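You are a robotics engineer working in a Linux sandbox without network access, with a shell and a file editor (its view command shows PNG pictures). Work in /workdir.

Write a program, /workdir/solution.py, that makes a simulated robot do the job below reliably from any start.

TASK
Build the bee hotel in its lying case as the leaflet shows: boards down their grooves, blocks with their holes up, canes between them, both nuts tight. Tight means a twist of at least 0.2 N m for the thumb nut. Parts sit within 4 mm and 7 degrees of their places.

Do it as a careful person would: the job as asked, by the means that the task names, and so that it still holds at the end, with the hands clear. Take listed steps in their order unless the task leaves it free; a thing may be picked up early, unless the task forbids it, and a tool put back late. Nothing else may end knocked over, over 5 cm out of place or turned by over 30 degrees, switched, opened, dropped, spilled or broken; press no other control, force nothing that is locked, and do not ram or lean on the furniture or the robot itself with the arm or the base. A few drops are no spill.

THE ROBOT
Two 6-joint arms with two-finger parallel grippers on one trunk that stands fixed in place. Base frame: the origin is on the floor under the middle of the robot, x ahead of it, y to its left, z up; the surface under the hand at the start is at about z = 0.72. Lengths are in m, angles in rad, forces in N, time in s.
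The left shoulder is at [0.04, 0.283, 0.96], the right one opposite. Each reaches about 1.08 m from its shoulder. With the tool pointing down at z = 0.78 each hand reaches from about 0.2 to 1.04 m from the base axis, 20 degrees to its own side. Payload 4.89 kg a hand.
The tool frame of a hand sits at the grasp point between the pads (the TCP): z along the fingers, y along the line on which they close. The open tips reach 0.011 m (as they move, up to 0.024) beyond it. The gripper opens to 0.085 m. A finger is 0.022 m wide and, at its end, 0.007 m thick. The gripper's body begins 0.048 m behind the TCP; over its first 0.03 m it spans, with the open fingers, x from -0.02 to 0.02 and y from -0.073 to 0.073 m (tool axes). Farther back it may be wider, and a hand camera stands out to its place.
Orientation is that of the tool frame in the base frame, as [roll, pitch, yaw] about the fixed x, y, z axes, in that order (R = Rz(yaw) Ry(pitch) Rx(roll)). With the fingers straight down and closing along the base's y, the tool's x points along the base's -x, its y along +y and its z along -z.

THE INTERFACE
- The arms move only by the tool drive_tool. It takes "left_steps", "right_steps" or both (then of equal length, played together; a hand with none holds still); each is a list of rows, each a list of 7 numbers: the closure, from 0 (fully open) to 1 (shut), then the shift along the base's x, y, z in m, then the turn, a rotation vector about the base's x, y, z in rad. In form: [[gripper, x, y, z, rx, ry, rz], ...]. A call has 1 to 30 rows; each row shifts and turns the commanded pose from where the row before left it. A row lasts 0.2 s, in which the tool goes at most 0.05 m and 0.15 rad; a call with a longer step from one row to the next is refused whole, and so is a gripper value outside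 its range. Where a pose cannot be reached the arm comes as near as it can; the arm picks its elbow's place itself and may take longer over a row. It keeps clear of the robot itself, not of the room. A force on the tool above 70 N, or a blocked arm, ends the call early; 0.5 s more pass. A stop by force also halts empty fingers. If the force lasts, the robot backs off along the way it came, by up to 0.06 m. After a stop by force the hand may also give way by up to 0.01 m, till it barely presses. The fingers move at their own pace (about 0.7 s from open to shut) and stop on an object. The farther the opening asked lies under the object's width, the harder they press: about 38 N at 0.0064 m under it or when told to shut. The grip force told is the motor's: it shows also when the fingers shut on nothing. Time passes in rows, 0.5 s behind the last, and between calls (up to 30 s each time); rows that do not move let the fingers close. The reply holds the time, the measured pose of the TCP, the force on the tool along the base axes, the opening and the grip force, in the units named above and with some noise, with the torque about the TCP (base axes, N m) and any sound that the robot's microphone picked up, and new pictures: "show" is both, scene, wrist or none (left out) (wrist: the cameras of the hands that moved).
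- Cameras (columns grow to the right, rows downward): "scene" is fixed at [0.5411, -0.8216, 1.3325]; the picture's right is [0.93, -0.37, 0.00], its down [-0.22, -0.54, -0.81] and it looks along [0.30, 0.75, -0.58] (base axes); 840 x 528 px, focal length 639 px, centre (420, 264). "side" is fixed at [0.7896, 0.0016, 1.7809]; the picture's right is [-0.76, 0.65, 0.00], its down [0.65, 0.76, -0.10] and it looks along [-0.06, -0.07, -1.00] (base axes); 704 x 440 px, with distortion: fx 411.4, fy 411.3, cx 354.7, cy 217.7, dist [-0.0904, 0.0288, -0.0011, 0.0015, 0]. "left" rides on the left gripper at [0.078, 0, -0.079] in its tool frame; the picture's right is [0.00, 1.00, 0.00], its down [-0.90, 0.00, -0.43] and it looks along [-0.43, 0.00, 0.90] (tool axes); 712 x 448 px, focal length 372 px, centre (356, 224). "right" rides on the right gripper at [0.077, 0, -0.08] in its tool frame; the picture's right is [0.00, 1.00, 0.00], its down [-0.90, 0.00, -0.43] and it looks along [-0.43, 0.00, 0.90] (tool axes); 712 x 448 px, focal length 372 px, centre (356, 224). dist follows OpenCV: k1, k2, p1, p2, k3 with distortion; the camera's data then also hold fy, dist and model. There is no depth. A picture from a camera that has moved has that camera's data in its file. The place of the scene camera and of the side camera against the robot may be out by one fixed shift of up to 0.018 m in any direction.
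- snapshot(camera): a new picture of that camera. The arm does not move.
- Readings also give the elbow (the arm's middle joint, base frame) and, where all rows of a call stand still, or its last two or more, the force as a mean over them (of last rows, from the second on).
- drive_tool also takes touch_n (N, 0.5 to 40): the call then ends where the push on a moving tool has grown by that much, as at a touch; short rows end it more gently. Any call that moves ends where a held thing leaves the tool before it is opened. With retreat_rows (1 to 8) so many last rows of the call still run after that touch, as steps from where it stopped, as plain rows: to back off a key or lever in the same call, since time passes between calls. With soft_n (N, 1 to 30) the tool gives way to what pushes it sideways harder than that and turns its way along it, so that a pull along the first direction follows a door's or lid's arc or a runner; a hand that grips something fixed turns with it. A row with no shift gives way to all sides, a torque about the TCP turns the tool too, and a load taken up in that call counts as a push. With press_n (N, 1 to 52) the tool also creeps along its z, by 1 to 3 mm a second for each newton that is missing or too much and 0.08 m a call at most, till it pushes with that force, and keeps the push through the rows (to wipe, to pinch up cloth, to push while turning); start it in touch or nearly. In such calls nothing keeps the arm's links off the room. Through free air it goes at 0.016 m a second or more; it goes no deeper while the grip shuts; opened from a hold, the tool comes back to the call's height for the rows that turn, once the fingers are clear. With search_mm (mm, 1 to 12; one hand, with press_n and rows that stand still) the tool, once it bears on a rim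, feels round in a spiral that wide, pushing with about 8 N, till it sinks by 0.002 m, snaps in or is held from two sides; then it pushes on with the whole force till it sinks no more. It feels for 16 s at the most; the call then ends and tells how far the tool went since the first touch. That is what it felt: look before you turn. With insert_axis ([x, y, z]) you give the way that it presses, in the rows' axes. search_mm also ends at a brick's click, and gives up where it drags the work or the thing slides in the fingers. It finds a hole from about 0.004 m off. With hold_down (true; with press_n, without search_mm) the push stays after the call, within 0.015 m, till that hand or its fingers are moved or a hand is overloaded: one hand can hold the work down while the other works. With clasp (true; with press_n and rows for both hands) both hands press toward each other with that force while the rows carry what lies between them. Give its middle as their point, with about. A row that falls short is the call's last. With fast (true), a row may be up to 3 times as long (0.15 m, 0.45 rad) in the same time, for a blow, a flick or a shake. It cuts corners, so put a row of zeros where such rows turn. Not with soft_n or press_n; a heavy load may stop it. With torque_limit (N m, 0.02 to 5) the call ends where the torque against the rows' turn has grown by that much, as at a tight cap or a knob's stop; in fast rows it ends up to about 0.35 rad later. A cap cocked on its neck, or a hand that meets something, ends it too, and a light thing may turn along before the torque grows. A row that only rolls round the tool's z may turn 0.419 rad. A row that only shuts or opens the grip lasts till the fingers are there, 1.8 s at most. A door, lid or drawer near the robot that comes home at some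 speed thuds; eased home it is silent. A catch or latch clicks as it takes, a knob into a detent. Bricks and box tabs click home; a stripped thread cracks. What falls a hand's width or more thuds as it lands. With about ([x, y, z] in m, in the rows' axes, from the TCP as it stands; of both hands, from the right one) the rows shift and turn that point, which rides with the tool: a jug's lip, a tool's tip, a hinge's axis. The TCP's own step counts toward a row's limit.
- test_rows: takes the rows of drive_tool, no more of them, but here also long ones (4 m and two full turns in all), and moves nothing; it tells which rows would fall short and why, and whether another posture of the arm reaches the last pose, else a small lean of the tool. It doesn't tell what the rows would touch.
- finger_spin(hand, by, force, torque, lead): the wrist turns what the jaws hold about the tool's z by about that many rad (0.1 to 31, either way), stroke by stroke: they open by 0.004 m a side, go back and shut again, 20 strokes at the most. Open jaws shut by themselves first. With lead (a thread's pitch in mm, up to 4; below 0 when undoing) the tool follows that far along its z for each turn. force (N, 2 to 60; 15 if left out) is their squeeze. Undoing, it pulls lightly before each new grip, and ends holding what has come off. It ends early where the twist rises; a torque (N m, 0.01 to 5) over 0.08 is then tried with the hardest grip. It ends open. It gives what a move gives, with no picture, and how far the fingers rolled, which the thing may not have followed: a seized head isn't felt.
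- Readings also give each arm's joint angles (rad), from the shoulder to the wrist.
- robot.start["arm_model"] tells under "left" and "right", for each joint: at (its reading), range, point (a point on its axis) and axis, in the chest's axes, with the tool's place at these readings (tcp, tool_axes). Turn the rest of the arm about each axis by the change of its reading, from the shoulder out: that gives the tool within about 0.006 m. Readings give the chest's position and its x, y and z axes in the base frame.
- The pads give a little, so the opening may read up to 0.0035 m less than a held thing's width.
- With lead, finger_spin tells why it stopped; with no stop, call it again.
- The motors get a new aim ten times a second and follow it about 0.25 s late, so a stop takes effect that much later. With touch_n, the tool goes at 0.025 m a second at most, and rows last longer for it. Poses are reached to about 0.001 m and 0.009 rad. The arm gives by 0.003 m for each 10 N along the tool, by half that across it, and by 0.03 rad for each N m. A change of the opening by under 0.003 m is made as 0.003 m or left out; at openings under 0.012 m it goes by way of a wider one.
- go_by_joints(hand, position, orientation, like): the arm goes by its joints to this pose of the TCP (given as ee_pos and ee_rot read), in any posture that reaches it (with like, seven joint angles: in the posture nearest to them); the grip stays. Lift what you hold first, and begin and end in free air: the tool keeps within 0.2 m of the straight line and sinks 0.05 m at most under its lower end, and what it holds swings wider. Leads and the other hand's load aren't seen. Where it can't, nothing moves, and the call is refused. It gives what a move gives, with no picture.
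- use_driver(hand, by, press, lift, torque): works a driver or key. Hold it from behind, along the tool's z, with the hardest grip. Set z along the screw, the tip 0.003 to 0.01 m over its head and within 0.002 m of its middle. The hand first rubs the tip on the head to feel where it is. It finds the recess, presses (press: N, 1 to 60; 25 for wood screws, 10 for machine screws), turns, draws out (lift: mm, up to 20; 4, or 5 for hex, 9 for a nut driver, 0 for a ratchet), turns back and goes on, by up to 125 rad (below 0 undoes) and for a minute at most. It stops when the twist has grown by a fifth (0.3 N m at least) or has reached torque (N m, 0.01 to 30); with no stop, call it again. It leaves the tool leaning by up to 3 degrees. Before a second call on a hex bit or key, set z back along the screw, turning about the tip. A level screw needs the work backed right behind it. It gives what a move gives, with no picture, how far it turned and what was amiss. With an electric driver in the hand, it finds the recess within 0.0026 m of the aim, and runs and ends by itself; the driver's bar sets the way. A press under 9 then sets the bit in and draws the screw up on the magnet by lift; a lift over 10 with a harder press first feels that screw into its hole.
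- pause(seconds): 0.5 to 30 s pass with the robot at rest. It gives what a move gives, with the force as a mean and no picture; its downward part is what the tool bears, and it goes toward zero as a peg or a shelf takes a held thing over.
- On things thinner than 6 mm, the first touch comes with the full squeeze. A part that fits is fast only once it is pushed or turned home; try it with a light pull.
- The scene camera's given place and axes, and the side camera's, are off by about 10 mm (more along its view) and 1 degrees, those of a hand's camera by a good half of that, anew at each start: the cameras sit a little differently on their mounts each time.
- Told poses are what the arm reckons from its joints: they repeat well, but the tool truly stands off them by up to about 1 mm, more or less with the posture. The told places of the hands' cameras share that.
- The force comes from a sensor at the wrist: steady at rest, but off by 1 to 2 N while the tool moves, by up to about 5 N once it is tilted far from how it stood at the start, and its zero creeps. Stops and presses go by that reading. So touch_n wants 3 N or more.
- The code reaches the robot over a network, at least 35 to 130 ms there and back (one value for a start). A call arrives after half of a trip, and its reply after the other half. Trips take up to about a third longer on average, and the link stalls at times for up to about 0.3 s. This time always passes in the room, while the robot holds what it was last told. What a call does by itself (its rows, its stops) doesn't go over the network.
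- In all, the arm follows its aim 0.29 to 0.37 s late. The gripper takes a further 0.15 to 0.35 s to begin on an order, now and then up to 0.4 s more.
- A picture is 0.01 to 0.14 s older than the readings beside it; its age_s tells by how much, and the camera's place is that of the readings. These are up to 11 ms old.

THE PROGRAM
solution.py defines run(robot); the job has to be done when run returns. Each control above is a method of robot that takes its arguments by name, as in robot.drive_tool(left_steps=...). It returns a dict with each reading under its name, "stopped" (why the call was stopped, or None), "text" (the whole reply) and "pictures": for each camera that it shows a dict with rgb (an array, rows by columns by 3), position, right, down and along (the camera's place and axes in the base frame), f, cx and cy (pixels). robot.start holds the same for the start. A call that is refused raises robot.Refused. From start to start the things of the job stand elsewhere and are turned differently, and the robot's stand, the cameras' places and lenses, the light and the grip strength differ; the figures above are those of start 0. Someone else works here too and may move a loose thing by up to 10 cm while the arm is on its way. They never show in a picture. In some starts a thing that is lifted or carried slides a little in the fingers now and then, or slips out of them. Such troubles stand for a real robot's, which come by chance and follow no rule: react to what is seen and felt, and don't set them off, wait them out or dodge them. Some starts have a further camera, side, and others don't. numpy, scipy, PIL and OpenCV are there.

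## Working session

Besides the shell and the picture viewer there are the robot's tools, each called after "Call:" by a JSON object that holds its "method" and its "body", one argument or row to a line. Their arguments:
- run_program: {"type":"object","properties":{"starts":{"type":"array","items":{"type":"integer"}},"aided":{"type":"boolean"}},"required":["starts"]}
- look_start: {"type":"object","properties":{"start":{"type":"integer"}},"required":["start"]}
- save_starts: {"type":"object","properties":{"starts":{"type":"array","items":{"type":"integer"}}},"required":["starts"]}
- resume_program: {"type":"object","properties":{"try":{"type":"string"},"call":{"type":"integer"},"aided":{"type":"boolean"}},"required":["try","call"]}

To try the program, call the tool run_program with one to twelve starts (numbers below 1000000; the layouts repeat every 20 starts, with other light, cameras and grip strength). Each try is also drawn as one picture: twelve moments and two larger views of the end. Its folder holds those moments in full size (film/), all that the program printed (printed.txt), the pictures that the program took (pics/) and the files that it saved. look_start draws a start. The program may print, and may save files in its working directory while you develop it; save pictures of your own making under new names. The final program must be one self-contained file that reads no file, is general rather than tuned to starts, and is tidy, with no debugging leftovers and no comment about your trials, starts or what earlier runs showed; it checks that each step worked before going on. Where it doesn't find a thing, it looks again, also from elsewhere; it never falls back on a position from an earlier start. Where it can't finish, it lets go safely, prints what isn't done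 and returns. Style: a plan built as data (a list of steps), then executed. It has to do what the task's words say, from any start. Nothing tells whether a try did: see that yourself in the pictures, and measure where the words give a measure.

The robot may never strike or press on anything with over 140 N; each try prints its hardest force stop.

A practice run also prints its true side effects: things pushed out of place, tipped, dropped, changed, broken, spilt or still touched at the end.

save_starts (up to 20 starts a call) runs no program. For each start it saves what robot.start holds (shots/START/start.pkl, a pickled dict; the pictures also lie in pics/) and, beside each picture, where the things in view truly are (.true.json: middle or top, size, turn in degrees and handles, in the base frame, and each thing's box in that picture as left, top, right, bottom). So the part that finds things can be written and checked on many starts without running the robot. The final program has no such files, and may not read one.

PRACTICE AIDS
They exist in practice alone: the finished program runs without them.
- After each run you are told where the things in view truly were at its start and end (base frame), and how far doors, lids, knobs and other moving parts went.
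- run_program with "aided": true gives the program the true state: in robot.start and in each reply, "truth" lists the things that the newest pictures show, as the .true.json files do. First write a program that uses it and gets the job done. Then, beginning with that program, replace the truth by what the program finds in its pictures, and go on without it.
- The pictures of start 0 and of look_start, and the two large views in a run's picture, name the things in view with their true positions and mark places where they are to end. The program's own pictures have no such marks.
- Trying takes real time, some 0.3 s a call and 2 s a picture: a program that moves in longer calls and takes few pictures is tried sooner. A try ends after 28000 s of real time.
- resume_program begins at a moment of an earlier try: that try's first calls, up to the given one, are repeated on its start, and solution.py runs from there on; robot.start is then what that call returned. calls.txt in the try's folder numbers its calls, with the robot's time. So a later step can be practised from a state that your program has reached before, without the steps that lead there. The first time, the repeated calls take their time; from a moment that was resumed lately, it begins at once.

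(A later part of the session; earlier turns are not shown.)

```bash
cd /workdir && ls && ls src dev && wc -l src/*.py && cat dev/mk.sh
```

```text
__pycache__
dev
pics
runs
shots
solution.py
src
start0
view
dev:
cal.pkl
cal0r.npy
cal6.pkl
common.py
crop.py
d6.py
drops.py
ed.py
lg
lib.py
lib0.py
m1.py
m2.py
m3.py
m4.py
meas.py
mk.sh
ov.py
ov2.py
res.py
src_015
src_017
src_019
src_old
st.py
t.py
t1.py
t10.py
t11.py
t12.py
t13.py
t14.py
t15.py
t16.py
t17.py
t18.py
t19.py
t2.py
t20.py
t21.py
t22.py
t23.py
t3.py
t4.py
t5.py
t6.py
t7.py
t8.py
t9.py
trace.py
worlds.pkl
x1.py
x2.py
x3.py
x4.py
x5.py
x6.py
x7.py
x8.py
zoom.py

src:
00_head.py
10_shape.py
15_parts.py
20_vision.py
25_match.py
40_arm.py
45_grips.py
50_bench.py
55_choice.py
60_build.py
90_plan.py
   72 src/00_head.py
  117 src/10_shape.py
  226 src/15_parts.py
  158 src/20_vision.py
  115 src/25_match.py
  126 src/40_arm.py
   86 src/45_grips.py
  231 src/50_bench.py
  158 src/55_choice.py
  469 src/60_build.py
   64 src/90_plan.py
 1822 total
#!/bin/bash
# mk.sh extra...: concatenates the sources (and extra dev files) into solution.py
cd /workdir; cat src/*.py "$@" > solution.py; python3 -m py_compile solution.py
```

```bash
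cd /workdir && cat src/00_head.py src/10_shape.py src/15_parts.py
```

```text
"""Builds the bee hotel in its lying case, in the order of the leaflet.

The hand cameras are calibrated on the case, and every thing is found by fitting its edges to their pictures.
Each part is taken after a close look, measured in the hand, lowered into its place by feel and then checked.
PLAN, at the end of the file, lists the steps.
"""
from collections import namedtuple
from functools import lru_cache, partial

import cv2
import numpy as np
from scipy.spatial.transform import Rotation

MM = 0.001
TABLE = 0.72                      # height of the table top
OPEN = 0.0853                     # widest opening of the fingers
UP = np.array([0.0, 0.0, 1.0])


# ------------------------------------------------------------------------------------------------
# Poses, as 4 x 4 matrices
# ------------------------------------------------------------------------------------------------
def turn(rotation_vector):
    return cv2.Rodrigues(np.asarray(rotation_vector, float))[0]


def frame(rotation=np.eye(3), position=(0, 0, 0)):
    pose = np.eye(4)
    pose[:3, :3], pose[:3, 3] = rotation, position
    return pose


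def twist(x):
    return frame(turn(x[3:6]), x[:3])


def flat(x, y, yaw=0.0, z=0.0):
    return frame(turn([0, 0, yaw]), [x, y, z])


def inverse(pose):
    return frame(pose[:3, :3].T, -pose[:3, :3].T @ pose[:3, 3])


def apply(pose, points):
    return np.asarray(points) @ pose[:3, :3].T + pose[:3, 3]


def shifted(pose, shift):
    return frame(pose[:3, :3], pose[:3, 3] + shift)


def raised(pose, height):
    return shifted(pose, height * UP)


def heading(pose):
    return np.arctan2(pose[1, 0], pose[0, 0])


def rotation_between(start, end):
    return Rotation.from_matrix(end[:3, :3] @ start[:3, :3].T).as_rotvec()


def unit(vector):
    return np.asarray(vector, float) / (np.linalg.norm(vector) + 1e-12)


def wrap(angle):
    return (angle + np.pi) % (2 * np.pi) - np.pi


# ------------------------------------------------------------------------------------------------
# Shapes
# ------------------------------------------------------------------------------------------------
class Shape:
    """Convex solids, which hide and block, and the edges that show in a picture. Sizes are in mm."""

    def __init__(self, spacing=2.5):
        self.spacing = spacing
        self.points, self.tangents = np.zeros((2, 0, 3))
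        self.solids, self.barrels = [], []

    @property
    def length(self):
        return max(len(self.points), 1)

    def add(self, points, tangents):
        self.points = np.r_[self.points, np.asarray(points) * MM]
        self.tangents = np.r_[self.tangents, np.broadcast_to(tangents, np.shape(points))]

    def line(self, start, end, count=None):
        start, end = np.array(start, float), np.array(end, float)
        count = count or max(2, round(np.linalg.norm(end - start) / self.spacing))
        self.add(start + (end - start) * np.linspace(0, 1, count + 2)[1:-1, None], unit(end - start))

    def path(self, corners, z, closed=False):
        for start, end in zip(corners, [*corners[1:], corners[0]] if closed else corners[1:]):
            self.line((*start, z), (*end, z))

    def circle(self, x, y, z, radius, count=None):
        angles = np.linspace(0, 2 * np.pi, count or max(8, round(2 * np.pi * radius / self.spacing)), False)
        cos, sin, zero = np.cos(angles), np.sin(angles), 0 * angles
        self.add(np.c_[x + radius * cos, y + radius * sin, z + zero], np.c_[-sin, cos, zero])

    def prism(self, corners, low, high):
        """A solid over a convex polygon, kept as the planes of its faces and as its corners."""
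        corners = np.array(corners, float) * MM
        normals = (np.roll(corners, -1, 0) - corners)[:, ::-1] * [1, -1]
        normals *= np.sign(((corners - corners.mean(0)) * normals).sum(1, keepdims=True))
        normals /= np.linalg.norm(normals, axis=1, keepdims=True)
        self.solids.append((np.r_[np.c_[normals, np.zeros(len(normals))], [UP, -UP]],
                            np.r_[(normals * corners).sum(1), high * MM, -low * MM],
                            np.array([(*corner, z * MM) for corner in corners for z in (low, high)])))

    def box(self, x0, x1, y0, y1, low, high):
        self.prism([(x0, y0), (x1, y0), (x1, y1), (x0, y1)], low, high)

    def cylinder(self, x, y, radius, low, high, flanks=True):
        angles = np.linspace(0, 2 * np.pi, 12, False)
        self.prism(np.c_[x + radius * np.cos(angles), y + radius * np.sin(angles)], low, high)
        if flanks:
            self.barrels.append((np.array([x, y]) * MM, radius * MM, np.arange(low + 3, high - 1, 4.0) * MM))

    def outline(self, eye):
        """All edge points with their directions, the flanks of cylinders as seen from `eye`."""
        points, tangents = [self.points], [self.tangents]
        for axis, radius, heights in self.barrels:
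            offset = eye[:2] - axis
            if np.linalg.norm(offset) > 1.5 * radius:
                for side in (-1, 1):
                    angle = np.arctan2(offset[1], offset[0]) + side * np.arccos(radius / np.linalg.norm(offset))
                    flank = axis + radius * np.array([np.cos(angle), np.sin(angle)])
                    points.append(np.c_[np.tile(flank, (len(heights), 1)), heights])
                    tangents.append(np.tile(UP, (len(heights), 1)))
        return np.concatenate(points), np.concatenate(tangents)

    def hides(self, points, eye):
        hidden = np.zeros(len(points), bool)
        for normals, levels, _ in self.solids:
            outside = points @ normals.T - levels + 0.15 * MM
            rate = (eye - points) @ normals.T
            crossing = -outside / np.where(np.abs(rate) < 1e-9, 1e-9, rate)
            enter = np.where(rate <= -1e-9, crossing, 0).max(1)
            leave = np.where(rate > -1e-9, crossing, 1).min(1)
            hidden |= np.maximum(enter, 0) < leave
        return hidden

    def distance(self, points):
        """About how far each point is outside the shape; below zero inside it."""
        return np.min([(points @ normals.T - levels).max(1) for normals, levels, _ in self.solids], 0)


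class Turned(Shape):
    """A shape at a pose."""

    def __init__(self, base, pose):
        super().__init__()
        self.base, self.pose, spin = base, pose, pose[:3, :3].T
        self.points, self.tangents = apply(pose, base.points), base.tangents @ spin
        self.solids = [(normals @ spin, levels + normals @ spin @ pose[:3, 3], apply(pose, corners))
                       for normals, levels, corners in base.solids]

    def outline(self, eye):
        points, tangents = self.base.outline(apply(inverse(self.pose), eye))
        return apply(self.pose, points), tangents @ self.pose[:3, :3].T


def rectangle(length, width):
    return [(x * length / 2, y * width / 2) for x, y in ((-1, -1), (1, -1), (1, 1), (-1, 1))]


def tip_reach(gap):
    """How far the finger tips stand beyond the TCP at this opening."""
    return 0.0238 - 0.0572 + np.sqrt(0.0572 ** 2 - (gap / 2 - 0.006) ** 2)


@lru_cache(None)
def finger_shape(gap):
    """The fingers in the tool frame, a little oversized, for what they hide."""
    shape, half, tip = Shape(), gap / 2 / MM, tip_reach(gap) / MM
    for side in (-1, 1):
        shape.box(-12, 12, side * half, side * (half + 9), tip - 40, tip + 1.5)
        shape.box(-13, 13, side * (half + 3), side * (half + 16), tip - 40, tip - 4)
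        shape.box(-17, 17, side * (half + 1), side * (half + 33), tip - 56, tip - 35)
        shape.box(-22, 22, side * (0.8 * half + 2), side * 80, tip - 95, tip - 50)
    return shape


# ------------------------------------------------------------------------------------------------
# The kit. Each shape stands on z = 0; the case has its bottom wall's inner face at y = 0.
# ------------------------------------------------------------------------------------------------
FLOOR, WALL, ROOF, POST, STUD = 8.0, 58.0, 65.0, 50.2, 68.5     # heights in the case, mm
ROOF_HALF = [(0, 190.2), (115.25, 95.35), (107.75, 86.25), (0, 175.7)]
TIMBER_HOLES = [(x, y) for x in (-15, 0, 15) for y in (-9, 9)]
CLAY_HOLES = [(x, y) for x in (-16.5, -5.5, 5.5, 16.5) for y in (-11, 0, 11)]


def mirrored(corners, side):
    return [(side * x, y) for x, y in corners]


def ring(radius, count=12):
    return [(radius * np.cos(angle), radius * np.sin(angle)) for angle in np.linspace(0, 2 * np.pi, count, False)]


def case_shape():
    shape = Shape()
    shape.path([(-96.9, 90), (-96.9, -11.8), (96.9, -11.8), (96.9, 90)], WALL)
    shape.path([(-25.6, 0), (25.6, 0)], WALL)
    shape.box(-97, 97, -12, -5, 0, WALL)
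    shape.box(-25.5, 25.5, -12, 0, 0, WALL)
    shape.prism([(-85, 0), (85, 0), (85, 100), (0, 175), (-85, 100)], 0, FLOOR)
    shape.circle(0, 162.1, POST + 0.2, 6.1)
    shape.cylinder(0, 162, 5.8, 0, POST, False)
    for side in (-1, 1):
        shape.path(mirrored([(25.6, 0), (25.6, -5), (34.4, -5), (34.4, 0), (85, 0), (85, 78.55), (90, 78.55),
                             (90, 91.5), (85, 91.5), (85, 99.6)], side), WALL)
        shape.path(mirrored(ROOF_HALF, side), ROOF)
        shape.prism(mirrored(ROOF_HALF, side), 0, ROOF)
        for x, y in mirrored([(25.6, 0), (34.4, 0), (85, 78.55), (85, 91.5)], side):
            shape.line((x, y, WALL - 30), (x, y, WALL), 6)
        for x0, x1, y0, y1 in (90, 97, -12, 97), (85, 97, 0, 78.5), (85, 90, 91.5, 99.6), (34.5, 97, -12, 0):
            shape.box(side * x0, side * x1, y0, y1, 0, WALL)
        shape.circle(side * 42, 110.05, POST + 0.2, 7)
        shape.circle(side * 42, 110.05, STUD, 2.1)
        shape.cylinder(side * 42, 110, 6.5, 0, POST, False)
        shape.cylinder(side * 42, 110, 2.3, POST, STUD - 0.5, False)
    return shape


def board_shape(length, thickness, grooves=()):
    shape, corners = Shape(), rectangle(length, thickness)
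    near = -thickness / 2
    notches = [corner for x in grooves for corner in
               ((x - 4.45, near), (x - 4.45, near + 5), (x + 4.45, near + 5), (x + 4.45, near))]
    shape.path([corners[0], *notches, *corners[1:]], 49.8, True)
    for side in (-1, 1):
        shape.line((side * length / 2, near, 49.8), (side * length / 2, -near, 49.8), round(length / 7))
        shape.line((side * length / 2, near, 0), (side * length / 2, -near, 0), 10)
        shape.line((-length / 2, side * near, 0), (length / 2, side * near, 0), round(length / 4))
    for start, end in zip(notches, notches[1:]):
        if abs(start[0] - end[0]) < 10:
            shape.line((*start, 49.8), (*end, 49.8), 6)
    for x, y in [*corners, *(corner for corner in notches if corner[1] == near)]:
        shape.line((x, y, 15), (x, y, 49), 8)
    shape.box(-length / 2, length / 2, near + 5, -near, 0, 49.8)
    ends = [corners[0][0], *(x for x, y in notches if y == near), corners[1][0]]
    for x0, x1 in zip(ends[::2], ends[1::2]):
        shape.box(x0, x1, near, -near, 0, 49.8)
    return shape


def rack_shape():
    """The rack, in the frame of the shelf that stands in it."""
    shape = Shape()
    shape.box(-105, 105, -61, 14, -5, 9)
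    return shape


def block_shape(holes, radius):
    shape = Shape()
    shape.path(rectangle(49.5, 38.2), 63.4, True)
    shape.path(rectangle(48.8, 37.4), 0, True)
    for x, y in rectangle(49.0, 37.6):
        shape.line((x, y, 2), (x, y, 62), 14)
    for x, y in holes:
        shape.circle(x, y, 64.2, radius)
    shape.prism(rectangle(49.0, 37.6), 0, 63.5)
    return shape


def cane_shape():
    shape = Shape(2.0)
    shape.circle(0, 0, 66.2, 7.7)
    shape.circle(0, 0, 65.5, 11.7)
    shape.circle(0, 0, 0, 12.3)
    shape.cylinder(0, 0, 12.45, 0, 65.5)
    return shape


def gable_shape():
    shape, corners = Shape(), [(0, 61.2), (81.1, -5.9), (81.1, -16.6), (-81.1, -16.6), (-81.1, -5.9)]
    lug = [(14, -4), (14, 8), (-14, 8), (-14, -4)]
    shape.path(corners, 8.2, True)
    shape.path([(3.75, 14.2), (3.75, 43.8), (-3.75, 43.8), (-3.75, 14.2)], 8.2, True)
    shape.path(lug, 25.7, True)
    for side in (-1, 1):
        shape.circle(side * 42, 0, 8.2, 3.5, 16)
    shape.prism(corners, 0, 8)
    shape.prism(lug, 8, 25.6)
    return shape


def nut_shape():
    shape = Shape()
    for z, radius in (24, 12.15), (22.6, 13), (13.6, 13):
        shape.circle(0, 0, z, radius, 36)
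    for z in 2.35, 0:
        shape.circle(0, 0, z, 8.4, 24)
    shape.cylinder(0, 0, 13, 13.6, 22.6)
    for radius, low, high in (12.15, 22.6, 23.9), (5.5, 2.35, 13.6), (8.4, 0, 2.35):
        shape.cylinder(0, 0, radius, low, high, False)
    return shape


class Kind:
    """A kind of thing. Its upper face, at `level`, has `tone` at the points `face` and is dark at `holes`.

    `period` is the turn after which it looks the same (0 if it is round), `feet` how high it may stand,
    and `gloss` how far its tone goes either way with the light. `contour` are the edges to look for
    first, and `doubts` the shifts and turns by which they may mislead.
    """

    def __init__(self, name, shape, level, tone, face, holes=(), period=2 * np.pi, feet=(0,), gloss=(0, 0, 1e-6)):
        self.name, self.shape, self.period, self.part = name, shape, period, self
        self.level, self.feet = level * MM, np.multiply(feet, MM)
        self.tone, self.gloss = np.array(tone), np.array(gloss)
        self.face, self.holes = (np.array([(x, y, level) for x, y in points]).reshape(-1, 3) * MM
                                 for points in (face, holes))
        self.corners = np.concatenate([solid[2] for solid in shape.solids])
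        self.height, self.radius = self.corners[:, 2].max(), np.linalg.norm(self.corners[:, :2], axis=1).max()
        top = np.abs(shape.points[:, 2] - self.level) < 1 * MM
        self.contour, self.doubts = (shape.points[top], shape.tangents[top]), [np.eye(4)]

    def likeness(self, tones):
        shine = np.clip((tones - self.tone) @ self.gloss / (self.gloss @ self.gloss), -1, 1)
        spread = np.array([0.07, 0.11, 0.35]) + 0.2 * np.abs(self.tone)
        return np.exp(-0.5 * (((tones - self.tone - shine[..., None] * self.gloss) / spread) ** 2).sum(-1))


class Toppled(Kind):
    """A part that lies on another face than its foot.

    The quarter turn that brings its x upright makes it the kind `better`, whose frame is at `to_better`.
    """

    def __init__(self, how, better, yaw, period, face=None, holes=(), girth=None, tone=None, feet=(0,), slope=0):
        rotation, part = turn([0, np.radians(90 - slope), 0]) @ turn([0, 0, yaw]), better.part
        corners = better.corners @ rotation.T
        self.better, self.size = better, np.ptp(corners, axis=0) / MM
        self.to_better = frame(rotation, self.size * [-0.5, -0.5, 0] * MM - corners.min(0))
        length, width, height = self.size
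        face = face or [(x * length, y * width) for x in (-0.4, -0.25, 0, 0.25, 0.4) for y in (-0.2, 0.2)]
        super().__init__(f"{part.name} {how}", Turned(better.shape, self.to_better), height, tone or part.tone,
                         face, holes, period, feet, part.gloss)
        self.part = part
        if girth:         # what is round shows its outline at half its height
            contour = Shape()
            contour.path(girth, height / 2, True)
            self.contour = contour.points, contour.tangents
            self.doubts = ([flat(x * MM, 0, yaw) for x in (-9, -4.5, 0, 4.5, 9) for yaw in (0, np.pi)]
                           if length > 2 * width else [flat(0, 0, yaw) for yaw in np.arange(0, 6.28, np.pi / 8)])


def toppled_block(block):
    on_side = Toppled("on its side", block, np.pi / 2, 2 * np.pi)
    return [on_side, Toppled("on its narrow side", block, 0, 2 * np.pi),
            Toppled("upside down", on_side, 0, np.pi, list(block.holes[:, 1::-1] / MM))]


def toppled_board(board, yaws):
    on_end = Toppled("on end", board, 0, board.period)
    lying = [Toppled("lying flat", on_end, yaw, np.pi, feet=(0, 14)) for yaw in yaws]
    for kind in lying:        # one edge may rest on the rack
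        kind.doubts += [twist(np.array([0, 0, 8 * MM, slope, 0, 0])) for slope in (-0.34, 0.34)]
    return [on_end, *lying]


def toppled_nut(nut):
    face = [(x, y) for x in (1, 4, 7) for y in (-4, 0, 4)]
    half = [(12, 13), (0, 13), (0, 5.5), (-9.6, 5.5), (-12, 8.4)]
    girth = half + [(x, -y) for x, y in half[::-1]]
    on_rim = Toppled("on its rim", nut, 0, 2 * np.pi, face, girth=girth)
    return [on_rim, Toppled("on its side", nut, 0, 2 * np.pi, face, girth=girth, slope=19),
            Toppled("upside down", on_rim, 0, 0, ring(5.7), [(0, 0)], tone=(0.0, 0.4, -0.05))]


CASE = Kind("case", case_shape(), ROOF, (-0.44, 0.0, -0.28),
            [(side * 111.5 * k, 183 - 92 * k) for side in (-1, 1) for k in np.linspace(0.05, 0.95, 16)])
SHELF = Kind("shelf", board_shape(177.6, 11.9, (-30, 30)), 49.8, (0.05, 0.1, 0.0),
             [(x, 2) for x in range(-84, 85, 8)], feet=(5, 0))
DIVIDER = Kind("divider", board_shape(87.5, 8.0), 49.8, (0.05, 0.1, 0.0),
               [(x, 0) for x in range(-40, 41, 5)], period=np.pi, feet=(5, 0))
TIMBER = Kind("timber block", block_shape(TIMBER_HOLES, 3.6), 63.8, (-0.02, 0.0, 0.1),
              [(x, y) for x in (-21, -7.5, 7.5, 21) for y in (-14, 0, 14)], TIMBER_HOLES, np.pi)
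CLAY = Kind("clay block", block_shape(CLAY_HOLES, 2.7), 63.8, (0.48, 0.03, -0.4),
            [(x, y) for x in (-21, -11, 0, 11, 21) for y in (-5.5, 5.5)], CLAY_HOLES, np.pi)
CANE = Kind("cane", cane_shape(), 66, (-0.03, 0.13, 0.05), ring(10), ring(3, 6), 0)
GABLE = Kind("gable", gable_shape(), 8.2, (0.0, 0.52, -0.1),
             [(side * x, y) for side in (-1, 1) for x, y in ((65, -8), (52, 6), (28, -10), (28, 20), (12, 38))],
             [(0, y) for y in (24, 29, 34)])
NUT = Kind("nut", nut_shape(), 23.8, (0.08, 0.58, -0.34), ring(8) + ring(3, 4), period=0, gloss=(0.15, 0.26, -0.4))
RACK = Kind("rack", rack_shape(), 9, (0.0, 0.0, 0.0), [])
COUNTS = {CLAY: 2, TIMBER: 2, CANE: 6, GABLE: 1, NUT: 2, SHELF: 1, DIVIDER: 2}
TOPPLED = [*toppled_block(TIMBER), *toppled_block(CLAY), *toppled_nut(NUT),
           *toppled_board(DIVIDER, [np.pi / 2]), *toppled_board(SHELF, [np.pi / 2, -np.pi / 2]),
           Toppled("on its side", CANE, 0, np.pi, girth=rectangle(67, 26), tone=(-0.03, 0.17, 0.05))]


class Thing:
    """A thing of some kind and where it was last seen."""

    def __init__(self, kind, pose, quality=0.0):
        self.kind, self.pose, self.quality = kind, pose, quality

    @property
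    def solid(self):
        return self.kind.shape, self.pose

    @property
    def position(self):
        return self.pose[:3, 3]
```

```bash
cd /workdir && cat src/40_arm.py src/45_grips.py
```

```text
# ------------------------------------------------------------------------------------------------
# The arms
# ------------------------------------------------------------------------------------------------
FINGERS_DOWN = np.diag([-1.0, 1.0, -1.0])     # the tool's axes with the camera toward the robot


def tool_pose(position, yaw=0.0, lean=(0, 0, 0)):
    return frame(turn(lean) @ turn([0, 0, yaw]) @ FINGERS_DOWN, position)


def lean_and_yaw(tool):
    axis = np.cross(-UP, tool[:3, 2])
    lean = unit(axis) * np.arctan2(np.linalg.norm(axis), -tool[2, 2])
    return lean, heading(turn(-lean) @ tool[:3, :3] @ FINGERS_DOWN)


class Arm:
    """One arm with its hand and camera. `pose` is the tool's measured pose; the next move counts from `aim`."""

    LINKS = (0.425, 0.3922)       # upper arm and forearm
    WRIST = (0.1333, 0.0997, 0.2422)   # sideways, outward and along the tool
    ROLL_LIMIT = 2.98

    def __init__(self, robot, name):
        self.robot, self.name = robot, name
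        self.side = 1 if name == "left" else -1
        self.root = np.array(robot.start["chest position"]) + robot.start["arm_model"][name]["point"][0]
        self.camera = Camera()
        self.opening = OPEN
        self.read(robot.start)
        self.camera.to_tool = inverse(told_pose(robot.start["pictures"][name])) @ self.pose

    def read(self, reply):
        self.aim = self.pose = frame(Rotation.from_euler("xyz", reply[self.name + "_ee_rot"]).as_matrix(),
                                     reply[self.name + "_ee_pos"])
        self.gap = reply[self.name + "_finger_gap"]
        self.squeeze = reply[self.name + "_grip_force"]
        self.force = np.array(reply[self.name + "_force"])
        self.torque = np.array(reply[self.name + "_wrist_torque"])
        self.stopped = reply["stopped"]
        self.text = reply["text"]

    def posture(self, tool):
        """For a pose of the tool: the reach left over, the last joint's angle and the forearm's end."""
        sideways, outward, along = self.WRIST
        wrist = tool[:3, 3] - along * tool[:3, 2] - self.root
        bearing = np.arctan2(wrist[1], wrist[0]) + self.side * np.arcsin(
            min(1.0, sideways / np.hypot(wrist[0], wrist[1])))
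        left = np.array([-np.sin(bearing), np.cos(bearing), 0.0])
        out = unit(np.cross(tool[:3, 2], left))
        end = wrist - outward * out + self.side * sideways * left
        roll = np.arctan2(np.cross(-out, tool[:3, 0]) @ -tool[:3, 2], -out @ tool[:3, 0])
        return sum(self.LINKS) - np.linalg.norm(end), roll, end + self.root

    def reaches(self, tool):
        spare, roll, _ = self.posture(tool)
        return spare > 0.006 and abs(roll) < self.ROLL_LIMIT

    def within_reach(self, tool):
        """The pose, drawn back toward the shoulder as far as the reach calls for."""
        spare, _, end = self.posture(tool)
        return shifted(tool, unit((end - self.root) * [1, 1, 0]) * 1.1 * min(0.0, spare - 0.007))

    def between(self, start, end, step, turn_step):
        """Poses from start to end; the hand rolls the way that its last joint allows."""
        (lean0, yaw0), (lean1, yaw1) = lean_and_yaw(start), lean_and_yaw(end)
        roll = self.posture(end)[1] - self.posture(start)[1]
        spin = roll + wrap(yaw1 - yaw0 - roll)
        count = int(np.ceil(max(np.linalg.norm(end[:3, 3] - start[:3, 3]) / step,
                                (abs(spin) + np.linalg.norm(lean1 - lean0)) / turn_step, 1e-3)))
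        return [tool_pose(start[:3, 3] + k * (end[:3, 3] - start[:3, 3]), yaw0 + k * spin,
                          lean0 + k * (lean1 - lean0)) for k in np.linspace(0, 1, count + 1)[1:]]

    def drive(self, poses, **options):
        """Takes the tool through these poses, one a row. Returns whether it went all the way."""
        closure = float(np.clip(1 - self.opening / OPEN, 0, 1))
        for first in range(0, len(poses), 30):
            way = [self.aim, *poses[first:first + 30]]
            rows = [[closure, *map(float, b[:3, 3] - a[:3, 3]), *map(float, rotation_between(a, b))]
                    for a, b in zip(way, way[1:])]
            self.read(self.robot.drive_tool(**{self.name + "_steps": rows}, **options))
            if self.stopped or "short" in self.text:
                return False
            if "press_n" not in options:
                self.aim = way[-1]
        return True

    def trim(self):
        """Lets the next move count from where the tool truly rests. Turns within the wrist's play are let be."""
        in_play = np.linalg.norm(rotation_between(self.aim, self.pose)) < 0.009
        rotation, ahead = (self.aim if in_play else self.pose)[:3, :3], np.array([0, 0, 0.05])
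        self.aim = frame(rotation, apply(self.pose, ahead) - rotation @ ahead)

    def move(self, *targets, step=0.04, rest=0, **options):
        poses = [self.aim]
        for target in targets:
            poses += self.between(poses[-1], target, step, 0.135)
        return self.drive(poses[1:] + [poses[-1]] * rest, **options)

    def set_fingers(self, opening):
        self.opening = opening
        self.drive([self.aim])

    def spin(self, angle, torque, pitch):
        """Turns what is between the fingers, following its thread. Returns whether it got tight."""
        self.read(self.robot.finger_spin(hand=self.name, by=float(angle), torque=torque, lead=pitch / MM))
        self.opening = self.gap
        return "torque asked for" in self.text

    def look(self):
        view = View(self.robot.snapshot(camera=self.name)["pictures"][self.name], self.camera, self.gap)
        self.pose = view.tool
        self.trim()
        return view

    def viewpoint(self, point, yaw, height, offset=(0.02, 0.0)):
        """A pose from which the camera sees the point, leaning as far as the reach calls for."""
        upright = tool_pose(point, yaw) @ frame(position=(-offset[0], -offset[1], -height))
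        axis = unit(np.cross(-UP, np.array(point) - self.root))
        for angle in np.arange(0, 0.7, 0.03):
            pose = frame(turn(angle * axis), point) @ frame(position=-np.array(point)) @ upright
            if self.posture(pose)[0] > 0.012:
                break
        return pose


# ------------------------------------------------------------------------------------------------
# Grips
# ------------------------------------------------------------------------------------------------
Grip = namedtuple("Grip", "hold width lean cost")     # hold: the tool's pose in the frame of the part


def make_grip(tips, yaw, lean, width, cost=0.0):
    """The fingers' tips at a point of the part, the tool leaning about the line on which they close."""
    lean, width = np.radians(lean), width * MM
    hold = (flat(tips[0] * MM, tips[1] * MM, yaw, tips[2] * MM) @ frame(turn([0, lean, 0]) @ FINGERS_DOWN)
            @ frame(position=(0, 0, -tip_reach(width))))
    return Grip(hold, width, abs(lean), 4 * abs(lean) + cost)


def board_grips(thickness, offsets):
    """Grips at some offsets toward the camera's side, the first being that from which it sees the board best."""
    return [make_grip((-x * np.cos(yaw), 0, 28 - abs(lean) / 8), yaw, lean, thickness, abs(x - offsets[0]) / 30)
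            for x in offsets for yaw in (0, np.pi) for lean in range(-35, 36, 5)]


SMALL_LEANS = (0, -8, 8, -16, 16, -24, 24, -32, 32)
BLOCK_GRIPS = [make_grip((0, 0, 52 - abs(lean) / 3), yaw, lean, width)
               for yaw, width in ((np.pi / 2, 49), (0, 37.6)) for lean in SMALL_LEANS]
GRIPS = {
    SHELF: board_grips(12, (20, 45, 60, 0, -20, -45)),
    DIVIDER: board_grips(8, (-6, -16, 6, 18)),
    TIMBER: BLOCK_GRIPS,
    CLAY: BLOCK_GRIPS,
    CANE: [make_grip((0, 0, 56 - abs(lean) / 3), 0, lean, 24.5) for lean in SMALL_LEANS],
    GABLE: [make_grip((0, 2, 11 + abs(lean) / 6), yaw, lean, width)
            for yaw, width in ((0, 12), (np.pi, 12), (np.pi / 2, 28), (-np.pi / 2, 28)) for lean in SMALL_LEANS],
    NUT: [make_grip((0, 0, 11 + abs(lean) / 8), 0, lean, 26) for lean in SMALL_LEANS],
}


def toppled_grips(kind, yaws, leans):
    """Grips across a toppled part, deep enough to hold it but clear of the table, also after a quarter turn."""
    length, width, height = kind.size
    middle = max(-3.7, 9 - length / 2)
    offsets = [0] + [side * x for x in np.arange(14, length / 2 - 15, 14) for side in (1, -1)]
    return [make_grip((x + middle * (lean > 40), 0, max(gap + 11 * np.sin(np.radians(abs(lean))), height - 20)),
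                      yaw, lean, width - 0.4, abs(x) / 60 + gap / 10)
            for x in offsets for yaw in yaws for lean in leans if x >= 0 or lean < 40
            for gap in ((1.5, height - 5) if height < 15 else (1.5,))]


def endwise_grips(kind):
    """Grips on the ends of a toppled part that is short enough for them."""
    return [make_grip((0, 0, max(1.5 + 11 * np.sin(np.radians(abs(lean))), kind.size[2] - 20)),
                      yaw, lean, kind.better.height / MM, 1.0)
            for yaw in (-np.pi / 2, np.pi / 2) for lean in SMALL_LEANS if kind.better.height < 0.067]


GRIPS.update({kind: toppled_grips(kind, (0, np.pi), SMALL_LEANS) + endwise_grips(kind) for kind in TOPPLED})
TURNING_GRIPS = {kind: toppled_grips(kind, [0], [48]) for kind in TOPPLED}


@lru_cache(None)
def hand_points(gap):
    """Points on the outside of the fingers, the gripper's body and its cameras, in the tool frame."""
    half, tip = gap / 2 / MM, tip_reach(gap) / MM
    rows = [(11, half, tip), (11, half + 3.5, tip), (11, half + 7, tip), (11, half + 10, tip - 3),
            (11, half + 13, tip - 6), (11, half + 13, tip - 18), (11, half + 14, tip - 30),
            (14, half + 27, tip - 42), (17, half + 33, tip - 56), (20, 15, -48), (20, 45, -48), (20, 70, -62),
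            (40, 40, -90), (40, 0, -90), (40, 30, -105), (42, 30, -122), (42, 30, -140), (42, 30, -165)]
    boxes = [(65, -80), (84, -72), *((x, z) for x in (104, -59) for z in (-80, -95, -110, -125))]
    points = [(x, side * y, z) for width, y, z in rows for x in np.linspace(-width, width, 5) for side in (-1, 1)]
    points += [(x, y, z) for x, z in boxes for y in (-22, 0, 22)]
    return np.array(points) * MM


def clearance(tool, gap, things):
    """How far the hand stays from the table and from the things."""
    points = apply(tool, hand_points(round(gap, 4)))
    least = 5 * (points[:, 2].min() - TABLE)
    for thing in things:
        if np.linalg.norm(thing.position - tool[:3, 3]) < thing.kind.radius + 0.21:
            least = min(least, thing.kind.shape.distance(apply(inverse(thing.pose), points)).min())
    return least


def alike(kind, pose):
    """The poses at which a thing of this kind takes up the same room as at this one."""
    return [pose @ flat(0, 0, yaw) for yaw in np.arange(0, 6.28, kind.period or np.pi / 12)]
```

```bash
cd /workdir && cat src/50_bench.py src/55_choice.py
```

```text
# ------------------------------------------------------------------------------------------------
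# What is known about the table
# ------------------------------------------------------------------------------------------------
FAINT, SURE, PLAIN = 0.42, 0.55, 0.78     # grades of the quality with which a thing is seen
NEAR = 0.14                               # how far from its place a part that went missing is looked for first
CASE_MIDDLE = (0, 0.09, 0.06)
LEDGES = (0.008, 0.058, 0.073)            # heights at which a part that falls onto the case may come to rest
RISES = np.linspace(-0.027, 0.027, 19)    # how much too high or too low an uncalibrated camera may sit


def overlap(a, b):
    """Whether one thing's foot would be in the other thing."""
    foot = a.kind.face * [1, 1, 0] + 0.006 * UP
    return b.kind.shape.distance(apply(inverse(b.pose) @ a.pose, foot)).min() < 1 * MM


def is_over(a, b):
    return overlap(Thing(a.kind, raised(a.pose, TABLE - a.position[2])), b)


def footprint_gap(thing, others):
    """About how far the others stand from a thing."""
    corners = [apply(other.pose, solid[2]) for other in others for solid in other.kind.shape.solids]
    points = apply(inverse(thing.pose), np.concatenate(corners))
    points[:, 2] = 4 * MM
    return thing.kind.shape.distance(points).min()


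def sight_case(case, view, rises):
    """The case's edges in a picture of a camera that may sit too high or too low by one of `rises`, or None."""
    top = TopView(view, TABLE + CASE.level, 0.002, case[:3, 3], 0.26)
    found = top.matches(CASE, heading(case) + np.radians(np.arange(-6, 7, 1.5)), 0.1)
    starts = []
    for pose in [case, *(flat(x, y, yaw, TABLE) for _, x, y, yaw in found[:1])]:
        ray = apply(pose, [0, 0.183, CASE.level]) - view.pose()[:3, 3]
        starts += [shifted(pose, ray * rise / ray[2]) for rise in rises]
    pose = best_fit(CASE.shape, starts, [view], (), (6, 4, 2.5), freely, [0.01] * 6)[0]
    pose, support, share = fit(CASE.shape, pose, [view], (), (3, 2, 1.5), freely, [0.01] * 3 + [0.03] * 3)
    return Edges(view, CASE.shape, pose, (), 1.5) if support > 0.72 and share > 0.3 else None


def calibrate(camera, case, views):
    """Finds how the camera sits on its mount from pictures of the case. Returns the case's pose and the support."""
    def adjusted(sightings, scales):
        x = np.r_[camera.mount, 0, 0, 0]
        for scale in scales:
            x = robust_solve(lambda y: np.concatenate([e.misfit(on_table(case, y[6:]), y[:6]) for e in sightings]), x,
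                             np.concatenate([e.strength for e in sightings]), [0.01] * 5 + [0.02] * 3 + [0.1], scale)
        camera.mount = x[:6]
        return on_table(case, x[6:])

    sighted = {}
    for view in views * 2:
        if view not in sighted:
            edges = sight_case(case, view, [0] if sighted else RISES)
            if edges is not None:
                sighted[view] = edges
                case = adjusted(sighted.values(), (100, 10, 2))
    if len(sighted) < 4:
        return case, 0.0
    for reach in 3, 2, 1.5:
        sightings = [Edges(view, CASE.shape, case, (), reach) for view in views]
        case = adjusted(sightings, [0.6 * reach])
    return case, sorted(edges.support() for edges in sightings)[1]


def table_tone(views):
    points = np.array([(x, y, TABLE) for x in np.arange(0.48, 0.85, 0.01) for y in np.arange(-0.55, 0.33, 0.01)])
    pixels = [view.project(points) for view in views]
    return np.median(np.concatenate([sample(view.tones, p[view.inside(p)]) for view, p in zip(views, pixels)]), 0)


def table_side(views, side):
    """How far out the table's top is seen to go on the left (side 1) or on the right (side -1)."""
    xs = np.arange(0.5, 0.95, 0.01)
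    for y in np.arange(0.3, 0.8, 0.005):
        points, likeness = np.c_[xs, np.full_like(xs, side * y), np.full_like(xs, TABLE)], []
        for view in views:
            pixels = view.project(points[view.sees(points, [])])
            if len(pixels):
                likeness.extend(is_table(view.tones_at(pixels)))
        if len(likeness) < 10 or np.mean(likeness) < 0.3:
            break
    return side * y


class Bench:
    """The case, the parts built into it (posed in its frame) and the things that stand about."""

    def __init__(self):
        self.case, self.rack, self.rack_home = None, None, None
        self.loose, self.built = [], {}
        self.sides = [-0.6, 0.35]
        self.lost, self.hints = None, []      # a part that went missing; what may be parts but wasn't seen well

    def contents(self):
        return [Thing(part.kind, self.case.pose @ part.pose) for part in self.built.values()]

    def things(self, *but):
        known = [self.case, self.rack, *self.loose, *self.contents()]
        return [thing for thing in known if thing is not None and thing not in but]

    def solids(self, *but):
        return [thing.solid for thing in self.things(self.rack, *but)]

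    def in_rack(self):
        return [thing for thing in self.loose if thing.kind in (SHELF, DIVIDER) and thing.position[2] > TABLE + 0.003]

    def carry_height(self):
        """The height at which a carried part's foot passes over everything."""
        return max((thing.position[2] + thing.kind.height for thing in self.things()), default=TABLE + 0.1) + 0.012

    def on_table(self, position, margin=0.0):
        return 0.3 + margin < position[0] < 1.12 and self.sides[0] + margin < position[1] < self.sides[1] - margin

    def missing(self, part):
        return COUNTS[part] - sum(thing.kind.part is part for thing in self.things())

    def could_be(self, thing):
        """Whether what seems to be seen is a part that is missing, in a place that is free."""
        return (thing.quality > FAINT and self.missing(thing.kind.part) and self.on_table(thing.position, -0.03)
                and not any(overlap(thing, other) for other in self.things(self.rack)))

    def note(self, thing, least):
        """Notes a part that is seen with a quality over `least`; a fainter one is kept as a hint."""
        if self.could_be(thing):
            (self.loose if thing.quality > least else self.hints).append(thing)
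            if thing.kind is SHELF and thing.quality > least and self.rack is None:
                self.rack, self.rack_home = Thing(RACK, thing.pose), thing.pose

    def hinted_places(self, count):
        """Takes the hints off the list one by one, the best first, and gives their places."""
        for _ in range(count):
            hints = sorted(filter(self.could_be, self.hints), key=quality_of, reverse=True)
            if hints:
                self.hints = [hint for hint in hints if np.linalg.norm(hint.position - hints[0].position) > 0.03]
                yield hints[0].position

    def take_stock(self, views):
        """Notes the upright parts in some pictures. One without holes has to be seen twice, or else plainly."""
        for kind in filter(self.missing, COUNTS):
            sightings = [spot(kind, view, others=self.solids()) for view in views]
            for thing in sorted(sum(sightings, []), key=quality_of, reverse=True):
                witnesses = sum(any(other.quality > SURE and np.linalg.norm(other.position - thing.position) < 0.006
                                    for other in found) for found in sightings)
                self.note(thing, SURE if witnesses > 1 or len(kind.holes) else PLAIN)

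    def sightings(self, kind, view, place):
        """What a picture seems to show of a kind near a place, on the table or on the case."""
        others, middle = self.solids(), apply(self.case.pose, CASE_MIDDLE)
        for foot in kind.feet:
            yield from spot(kind, view, place, NEAR, others, foot)[:3]
        for ledge in LEDGES if np.linalg.norm((middle - place)[:2]) < NEAR + 0.08 else ():
            found = spot(kind, view, middle, 0.1, others, ledge)
            yield from [thing for thing in found if is_over(thing, self.case) and self.could_be(thing)][:2]

    def review(self, views, place):
        """Notes anew the parts near a place, toppled or not, from pictures of several sides. Returns the new ones."""
        for thing in list(self.loose):
            if (np.linalg.norm(thing.position - place) < NEAR
                    and agreed(thing.kind, thing.pose, views, self.solids(thing)).quality < SURE + 0.08):
                self.loose.remove(thing)
        known, others = list(self.loose), self.solids()
        found = [agreed(kind, thing.pose, views, others) for kind in (*COUNTS, *TOPPLED) if self.missing(kind.part)
                 for view in views for thing in self.sightings(kind, view, place) if thing.quality > 0.3]
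        for thing in sorted(filter(self.could_be, found), key=quality_of, reverse=True):
            among_rails = thing.kind in TOPPLED and self.rack and is_over(thing, self.rack)
            self.note(thing, SURE + 0.15 * bool(among_rails))
        return [thing for thing in self.loose if thing not in known]

    def find_case(self, views):
        """Finds the case in pictures of a camera that needn't be calibrated yet."""
        found = [(thing, view) for view in views for thing in spot(CASE, view)[:3]]
        for thing, view in sorted(found, key=lambda pair: -pair[0].quality)[:8]:
            if sight_case(thing.pose, view, RISES) is not None:
                self.case = thing
                return True
        return False

    def track_case(self, view, held=()):
        """Brings the case's pose up to date from a close picture. Returns whether it was seen."""
        known = flat(*self.case.position[:2], heading(self.case.pose), TABLE)
        held = [thing.solid for thing in held]

        def starts():
            yield [known]
            yield [known @ flat(x * MM + 0.09 * yaw, y * MM, yaw) for x in (-8, -4, 0, 4, 8) for y in (-8, -4, 0, 4, 8)
                   for yaw in (-0.05, 0, 0.05)]
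            yield [known, *(thing.pose for thing in spot(CASE, view, known[:3, 3], 0.13, held)[:3])]

        others = held + self.solids(self.case)
        for poses in starts():
            pose = best_fit(CASE.shape, poses, [view], others, (8, 5, 3))[0]
            pose, support, share = fit(CASE.shape, pose, [view], others, (3, 2, 1.5), freely,
                                       [0.005] * 2 + [0.0005] * 3 + [0.05])
            if support > SURE + 0.07 and share > 0.15:
                self.case = Thing(CASE, pose, support)
                return True
        self.case.quality = 0.0
        return False

    def track(self, thing, view):
        """Brings a loose thing's pose up to date. One that isn't in its place counts as lost."""
        others, spread = self.solids(thing), (0.02, 0.02, 0.5 if thing.kind.period else 1e-4)
        starts = [thing.pose @ flat(x * MM, y * MM)
                  for x, y in ((0, 0), (0, 2), (0, -2), (0, 4.5), (0, -4.5), (3.5, 0), (-3.5, 0))]
        pose = best_fit(thing.kind.shape, starts, [view], others, (4, 3, 2), spread=spread)[0]
        pose, support, share = fit(thing.kind.shape, pose, [view], others, (5, 3, 2), spread=spread)
        if support > (FAINT if thing.kind in TOPPLED else SURE + 0.1 * (thing.kind is NUT)) and share > 0.2:
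            thing.pose, thing.quality = pose, support
            return True
        self.lose(thing)
        return False

    def lose(self, thing):
        self.loose = [other for other in self.loose if other is not thing]
        self.lost = thing

    def height_of(self, label, view):
        """How far above its seat a picture seems to show a built part; infinite if it doesn't show it there."""
        part = self.built[label]
        seat = self.case.pose @ part.pose
        others = [(other.kind.shape, self.case.pose @ other.pose) for other in self.built.values() if other is not part]
        slack = {NUT: 1e-5, CANE: 0.0006}.get(part.kind, 0.0003)
        found = [judge(part.kind, raised(seat, height * MM), [view], [self.case.solid, *others],
                       reaches=(3, 2, 1.5), vary=freely, spread=[slack, slack, 0.003, 1e-5, 1e-5, 30 * slack])
                 for height in (0, 3, 6, 10, 14, 19, 25, 32, 40, 50)]
        best = max(found, key=quality_of)
        return (inverse(seat) @ best.pose)[2, 3] if best.quality > 0.3 else np.inf


# ------------------------------------------------------------------------------------------------
# Choosing the arm, the grip and the way round
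# ------------------------------------------------------------------------------------------------
PARKING = {"left": (0.4, 0.2, 1.0), "right": (0.45, -0.45, 1.0)}
RACK_MIDDLE = (0, -0.024, 0)
Choice = namedtuple("Choice", "cost arm thing grip pick place")
NO_CHOICE = Choice(np.inf, *[None] * 5)


def first(option):
    return option[0]


class Chooser:
    """Weighs the ways to take a thing and to put it somewhere. A way that won't do costs infinitely much."""

    def __init__(self, arms, bench):
        self.arms, self.bench = arms, bench
        self.in_vain = []         # poses of the tool at which something was begun and not finished

    def effort(self, arm, tool, lift):
        """How awkward a pose is for an arm, with the way up from it."""
        cost = 2.0 * sum(np.abs(tool - other).max() < 0.03 for other in self.in_vain)
        if cost > 4 or not self.passes_other_hand(arm, tool):
            return np.inf
        for pose in tool, raised(tool, lift):
            spare, roll, forearm = arm.posture(pose)
            if (not arm.reaches(pose) or forearm[2] < TABLE + 0.155
                    or arm.side * (forearm[1] - self.bench.sides[arm.side > 0]) > 0):
                return np.inf
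            cost += 0.02 * roll ** 2 + max(0.0, 0.02 - spare) * 10
        return cost

    @staticmethod
    def passes_other_hand(arm, tool):
        other = (PARKING["right" if arm.side > 0 else "left"] - arm.root)[:2]
        ways = (apply(tool, [(0, 0, 0), (0, 0, -arm.WRIST[2])]) - arm.root)[:, :2]
        return all(np.linalg.norm(other - way * np.clip(other @ way / (way @ way), 0, 1)) > 0.21 for way in ways)

    def viewpoints(self, point):
        """Arms and poses for looks at a place from different sides, the easiest first."""
        point, chosen = np.array([min(point[0], 0.9), point[1], TABLE + 0.04]), []
        height = max(0.14, self.bench.carry_height() - point[2] + 0.03)
        options = [(arm, yaw, arm.viewpoint(point, yaw, height, (0.03, 0.0)))
                   for arm in self.arms for yaw in np.arange(-3, 3.1, 0.5)]
        costs = [self.effort(arm, pose, 0.0) - arm.side * point[1] for arm, _, pose in options]
        for cost, (arm, yaw, pose) in sorted(zip(costs, options), key=first):
            if cost < np.inf and all(abs(wrap(yaw - other[1])) > 1.6 for other in chosen):
                chosen.append((arm, yaw, pose))
        return [(arm, pose) for arm, _, pose in chosen]

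    def best_pick(self, arm, thing, grip, others):
        """The cost of taking a thing from among the others, and the one of its like poses that the grip goes with."""
        options = [(np.inf, None)]
        for pose in alike(thing.kind, thing.pose):
            tool = pose @ grip.hold
            cost = self.effort(arm, tool, 0.025)
            if cost < np.inf:
                room = clearance(tool, grip.width + 0.016, others)
                options.append((cost + max(0.0, 0.012 - room) * 60 if room > 0.002 else np.inf, pose))
        return min(options, key=first)

    def drop_height(self, tool, grip, most=0.013):
        """How far above its seat a part has to be let go for the fingers to stay clear."""
        things = [self.bench.case, *self.bench.contents()]
        for height in np.arange(0, most + 0.0005, 0.001):
            if min(clearance(raised(tool, height), grip.width + more, things) for more in (0, 0.006)) > 0.0008:
                return height
        return np.inf

    def best_place(self, arm, kind, grip, seat):
        options = [(np.inf, None)]
        for pose in alike(kind, seat):
            tool = self.bench.case.pose @ pose @ grip.hold
            cost = self.effort(arm, tool, self.bench.carry_height() - TABLE - pose[2, 3])
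            if cost < np.inf:
                options.append((cost + 50 * self.drop_height(tool, grip, 0.013 * (kind is CANE)), pose))
        return min(options, key=first)

    def at_seat(self, step):
        """The arm and the tool's pose with which a part that is in its seat is reached best."""
        options = [(np.inf, None, None)]
        for grip in filter(step.suits, GRIPS[step.kind]):
            for pose in alike(step.kind, self.bench.case.pose @ step.seat):
                for arm in self.arms:
                    away = np.linalg.norm(arm.pose[:3, 3] - pose[:3, 3])
                    options.append((grip.cost + away + self.effort(arm, pose @ grip.hold, 0.06), arm, pose @ grip.hold))
        return min(options, key=first)[1:]

    def to_seat(self, step, things, but=()):
        """The easiest way to take one of the things to the step's seat. Things on the left are used up first."""
        best = NO_CHOICE
        for grip in sorted(filter(step.suits, GRIPS[step.kind]), key=lambda grip: grip.cost):
            for arm in self.arms:
                if grip.cost - 1 > best.cost:
                    return best
                place_cost, place = self.best_place(arm, step.kind, grip, step.seat)
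                for thing in things if place_cost < np.inf else ():
                    pick_cost, pick = self.best_pick(arm, thing, grip, self.bench.things(thing, *but))
                    cost = grip.cost + place_cost + pick_cost - 2 * thing.position[1]
                    if cost < best.cost:
                        best = Choice(cost, arm, thing, grip, pick, place)
        return best

    def to_lift(self, things, grips=GRIPS):
        """The easiest way to take up one of the things with one of these grips."""
        best = NO_CHOICE
        for thing in things:
            for grip in sorted(grips[thing.kind], key=lambda grip: grip.cost):
                for arm in self.arms if grip.cost < best.cost else ():
                    cost, pick = self.best_pick(arm, thing, grip, self.bench.things(thing))
                    if grip.cost + cost < best.cost:
                        best = Choice(grip.cost + cost, arm, thing, grip, pick, None)
        return best

    def next_move(self, step, things):
        """The easiest way to take one of the things on: to its seat or, if all are toppled, into a quarter turn."""
        upright = [thing for thing in things if thing.kind is step.kind]
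        return self.to_seat(step, upright) if upright else self.to_lift(things, TURNING_GRIPS)

    def free_place(self, arm, kind, grip, step=None):
        """A pose on the bare table at which this arm can put a part down, and from which the step can be done."""
        others, options = self.bench.things(), []
        for x in np.arange(0.5, 0.81, 0.03):
            for y in np.arange(-0.42, 0.28, 0.03):
                point = np.array([(x, y, TABLE + 0.004)])
                room = min(thing.kind.shape.distance(apply(inverse(thing.pose), point))[0] for thing in others)
                cost = np.hypot(x - 0.6, y - 0.03 * arm.side) + 8 * max(0.0, kind.radius + 0.06 - room)
                if room > kind.radius + 0.012:
                    options.append((cost, x, y))
        for _, x, y in sorted(options)[:25]:
            poses = [flat(x, y, yaw, TABLE) for yaw in np.arange(0, 6.28, np.pi / 6)]
            ways = sorted(((self.effort(arm, pose @ grip.hold, 0.09), pose) for pose in poses
                           if clearance(pose @ grip.hold, grip.width + 0.016, others) > 0.006), key=first)
            for cost, pose in ways[:6]:
                if cost < np.inf and (step is None or self.next_move(step, [Thing(kind, pose)]).arm):
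                    return pose
        return None

    def rack_motion(self, step, handle):
        """A shift and turn of the rack, by the board `handle`, that lets the step be done and keeps it near home."""
        bench, boards = self.bench, self.bench.in_rack()
        toward = -np.sign(bench.rack.pose[0, 1]) * bench.rack.pose[:3, 1]
        middle = apply(bench.rack.pose, RACK_MIDDLE)
        best, others = (np.inf, None), bench.things(bench.rack, *boards)
        for distance in 0.0, 0.012, 0.024, 0.036:
            for angle in 0.0, -0.12, 0.12, -0.24, 0.24, -0.36, 0.36:
                motion = frame(turn(angle * UP), middle + distance * toward) @ frame(position=-middle)
                room = footprint_gap(Thing(RACK, motion @ bench.rack.pose), others)
                astray = inverse(bench.rack_home) @ motion @ bench.rack.pose
                if (np.linalg.norm(apply(astray, RACK_MIDDLE) - RACK_MIDDLE) < 0.04 and abs(heading(astray)) < 0.42
                        and room > 0.003 and handle.arm.reaches(motion @ handle.pick @ handle.grip.hold)):
                    moved = [Thing(board.kind, motion @ board.pose) for board in boards if board.kind is step.kind]
                    cost = self.to_seat(step, moved, [bench.rack, *boards]).cost
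                    best = min(best, (cost + 20 * distance + abs(angle) + max(0, 0.012 - room) * 80, motion), key=first)
        return best[1]
```

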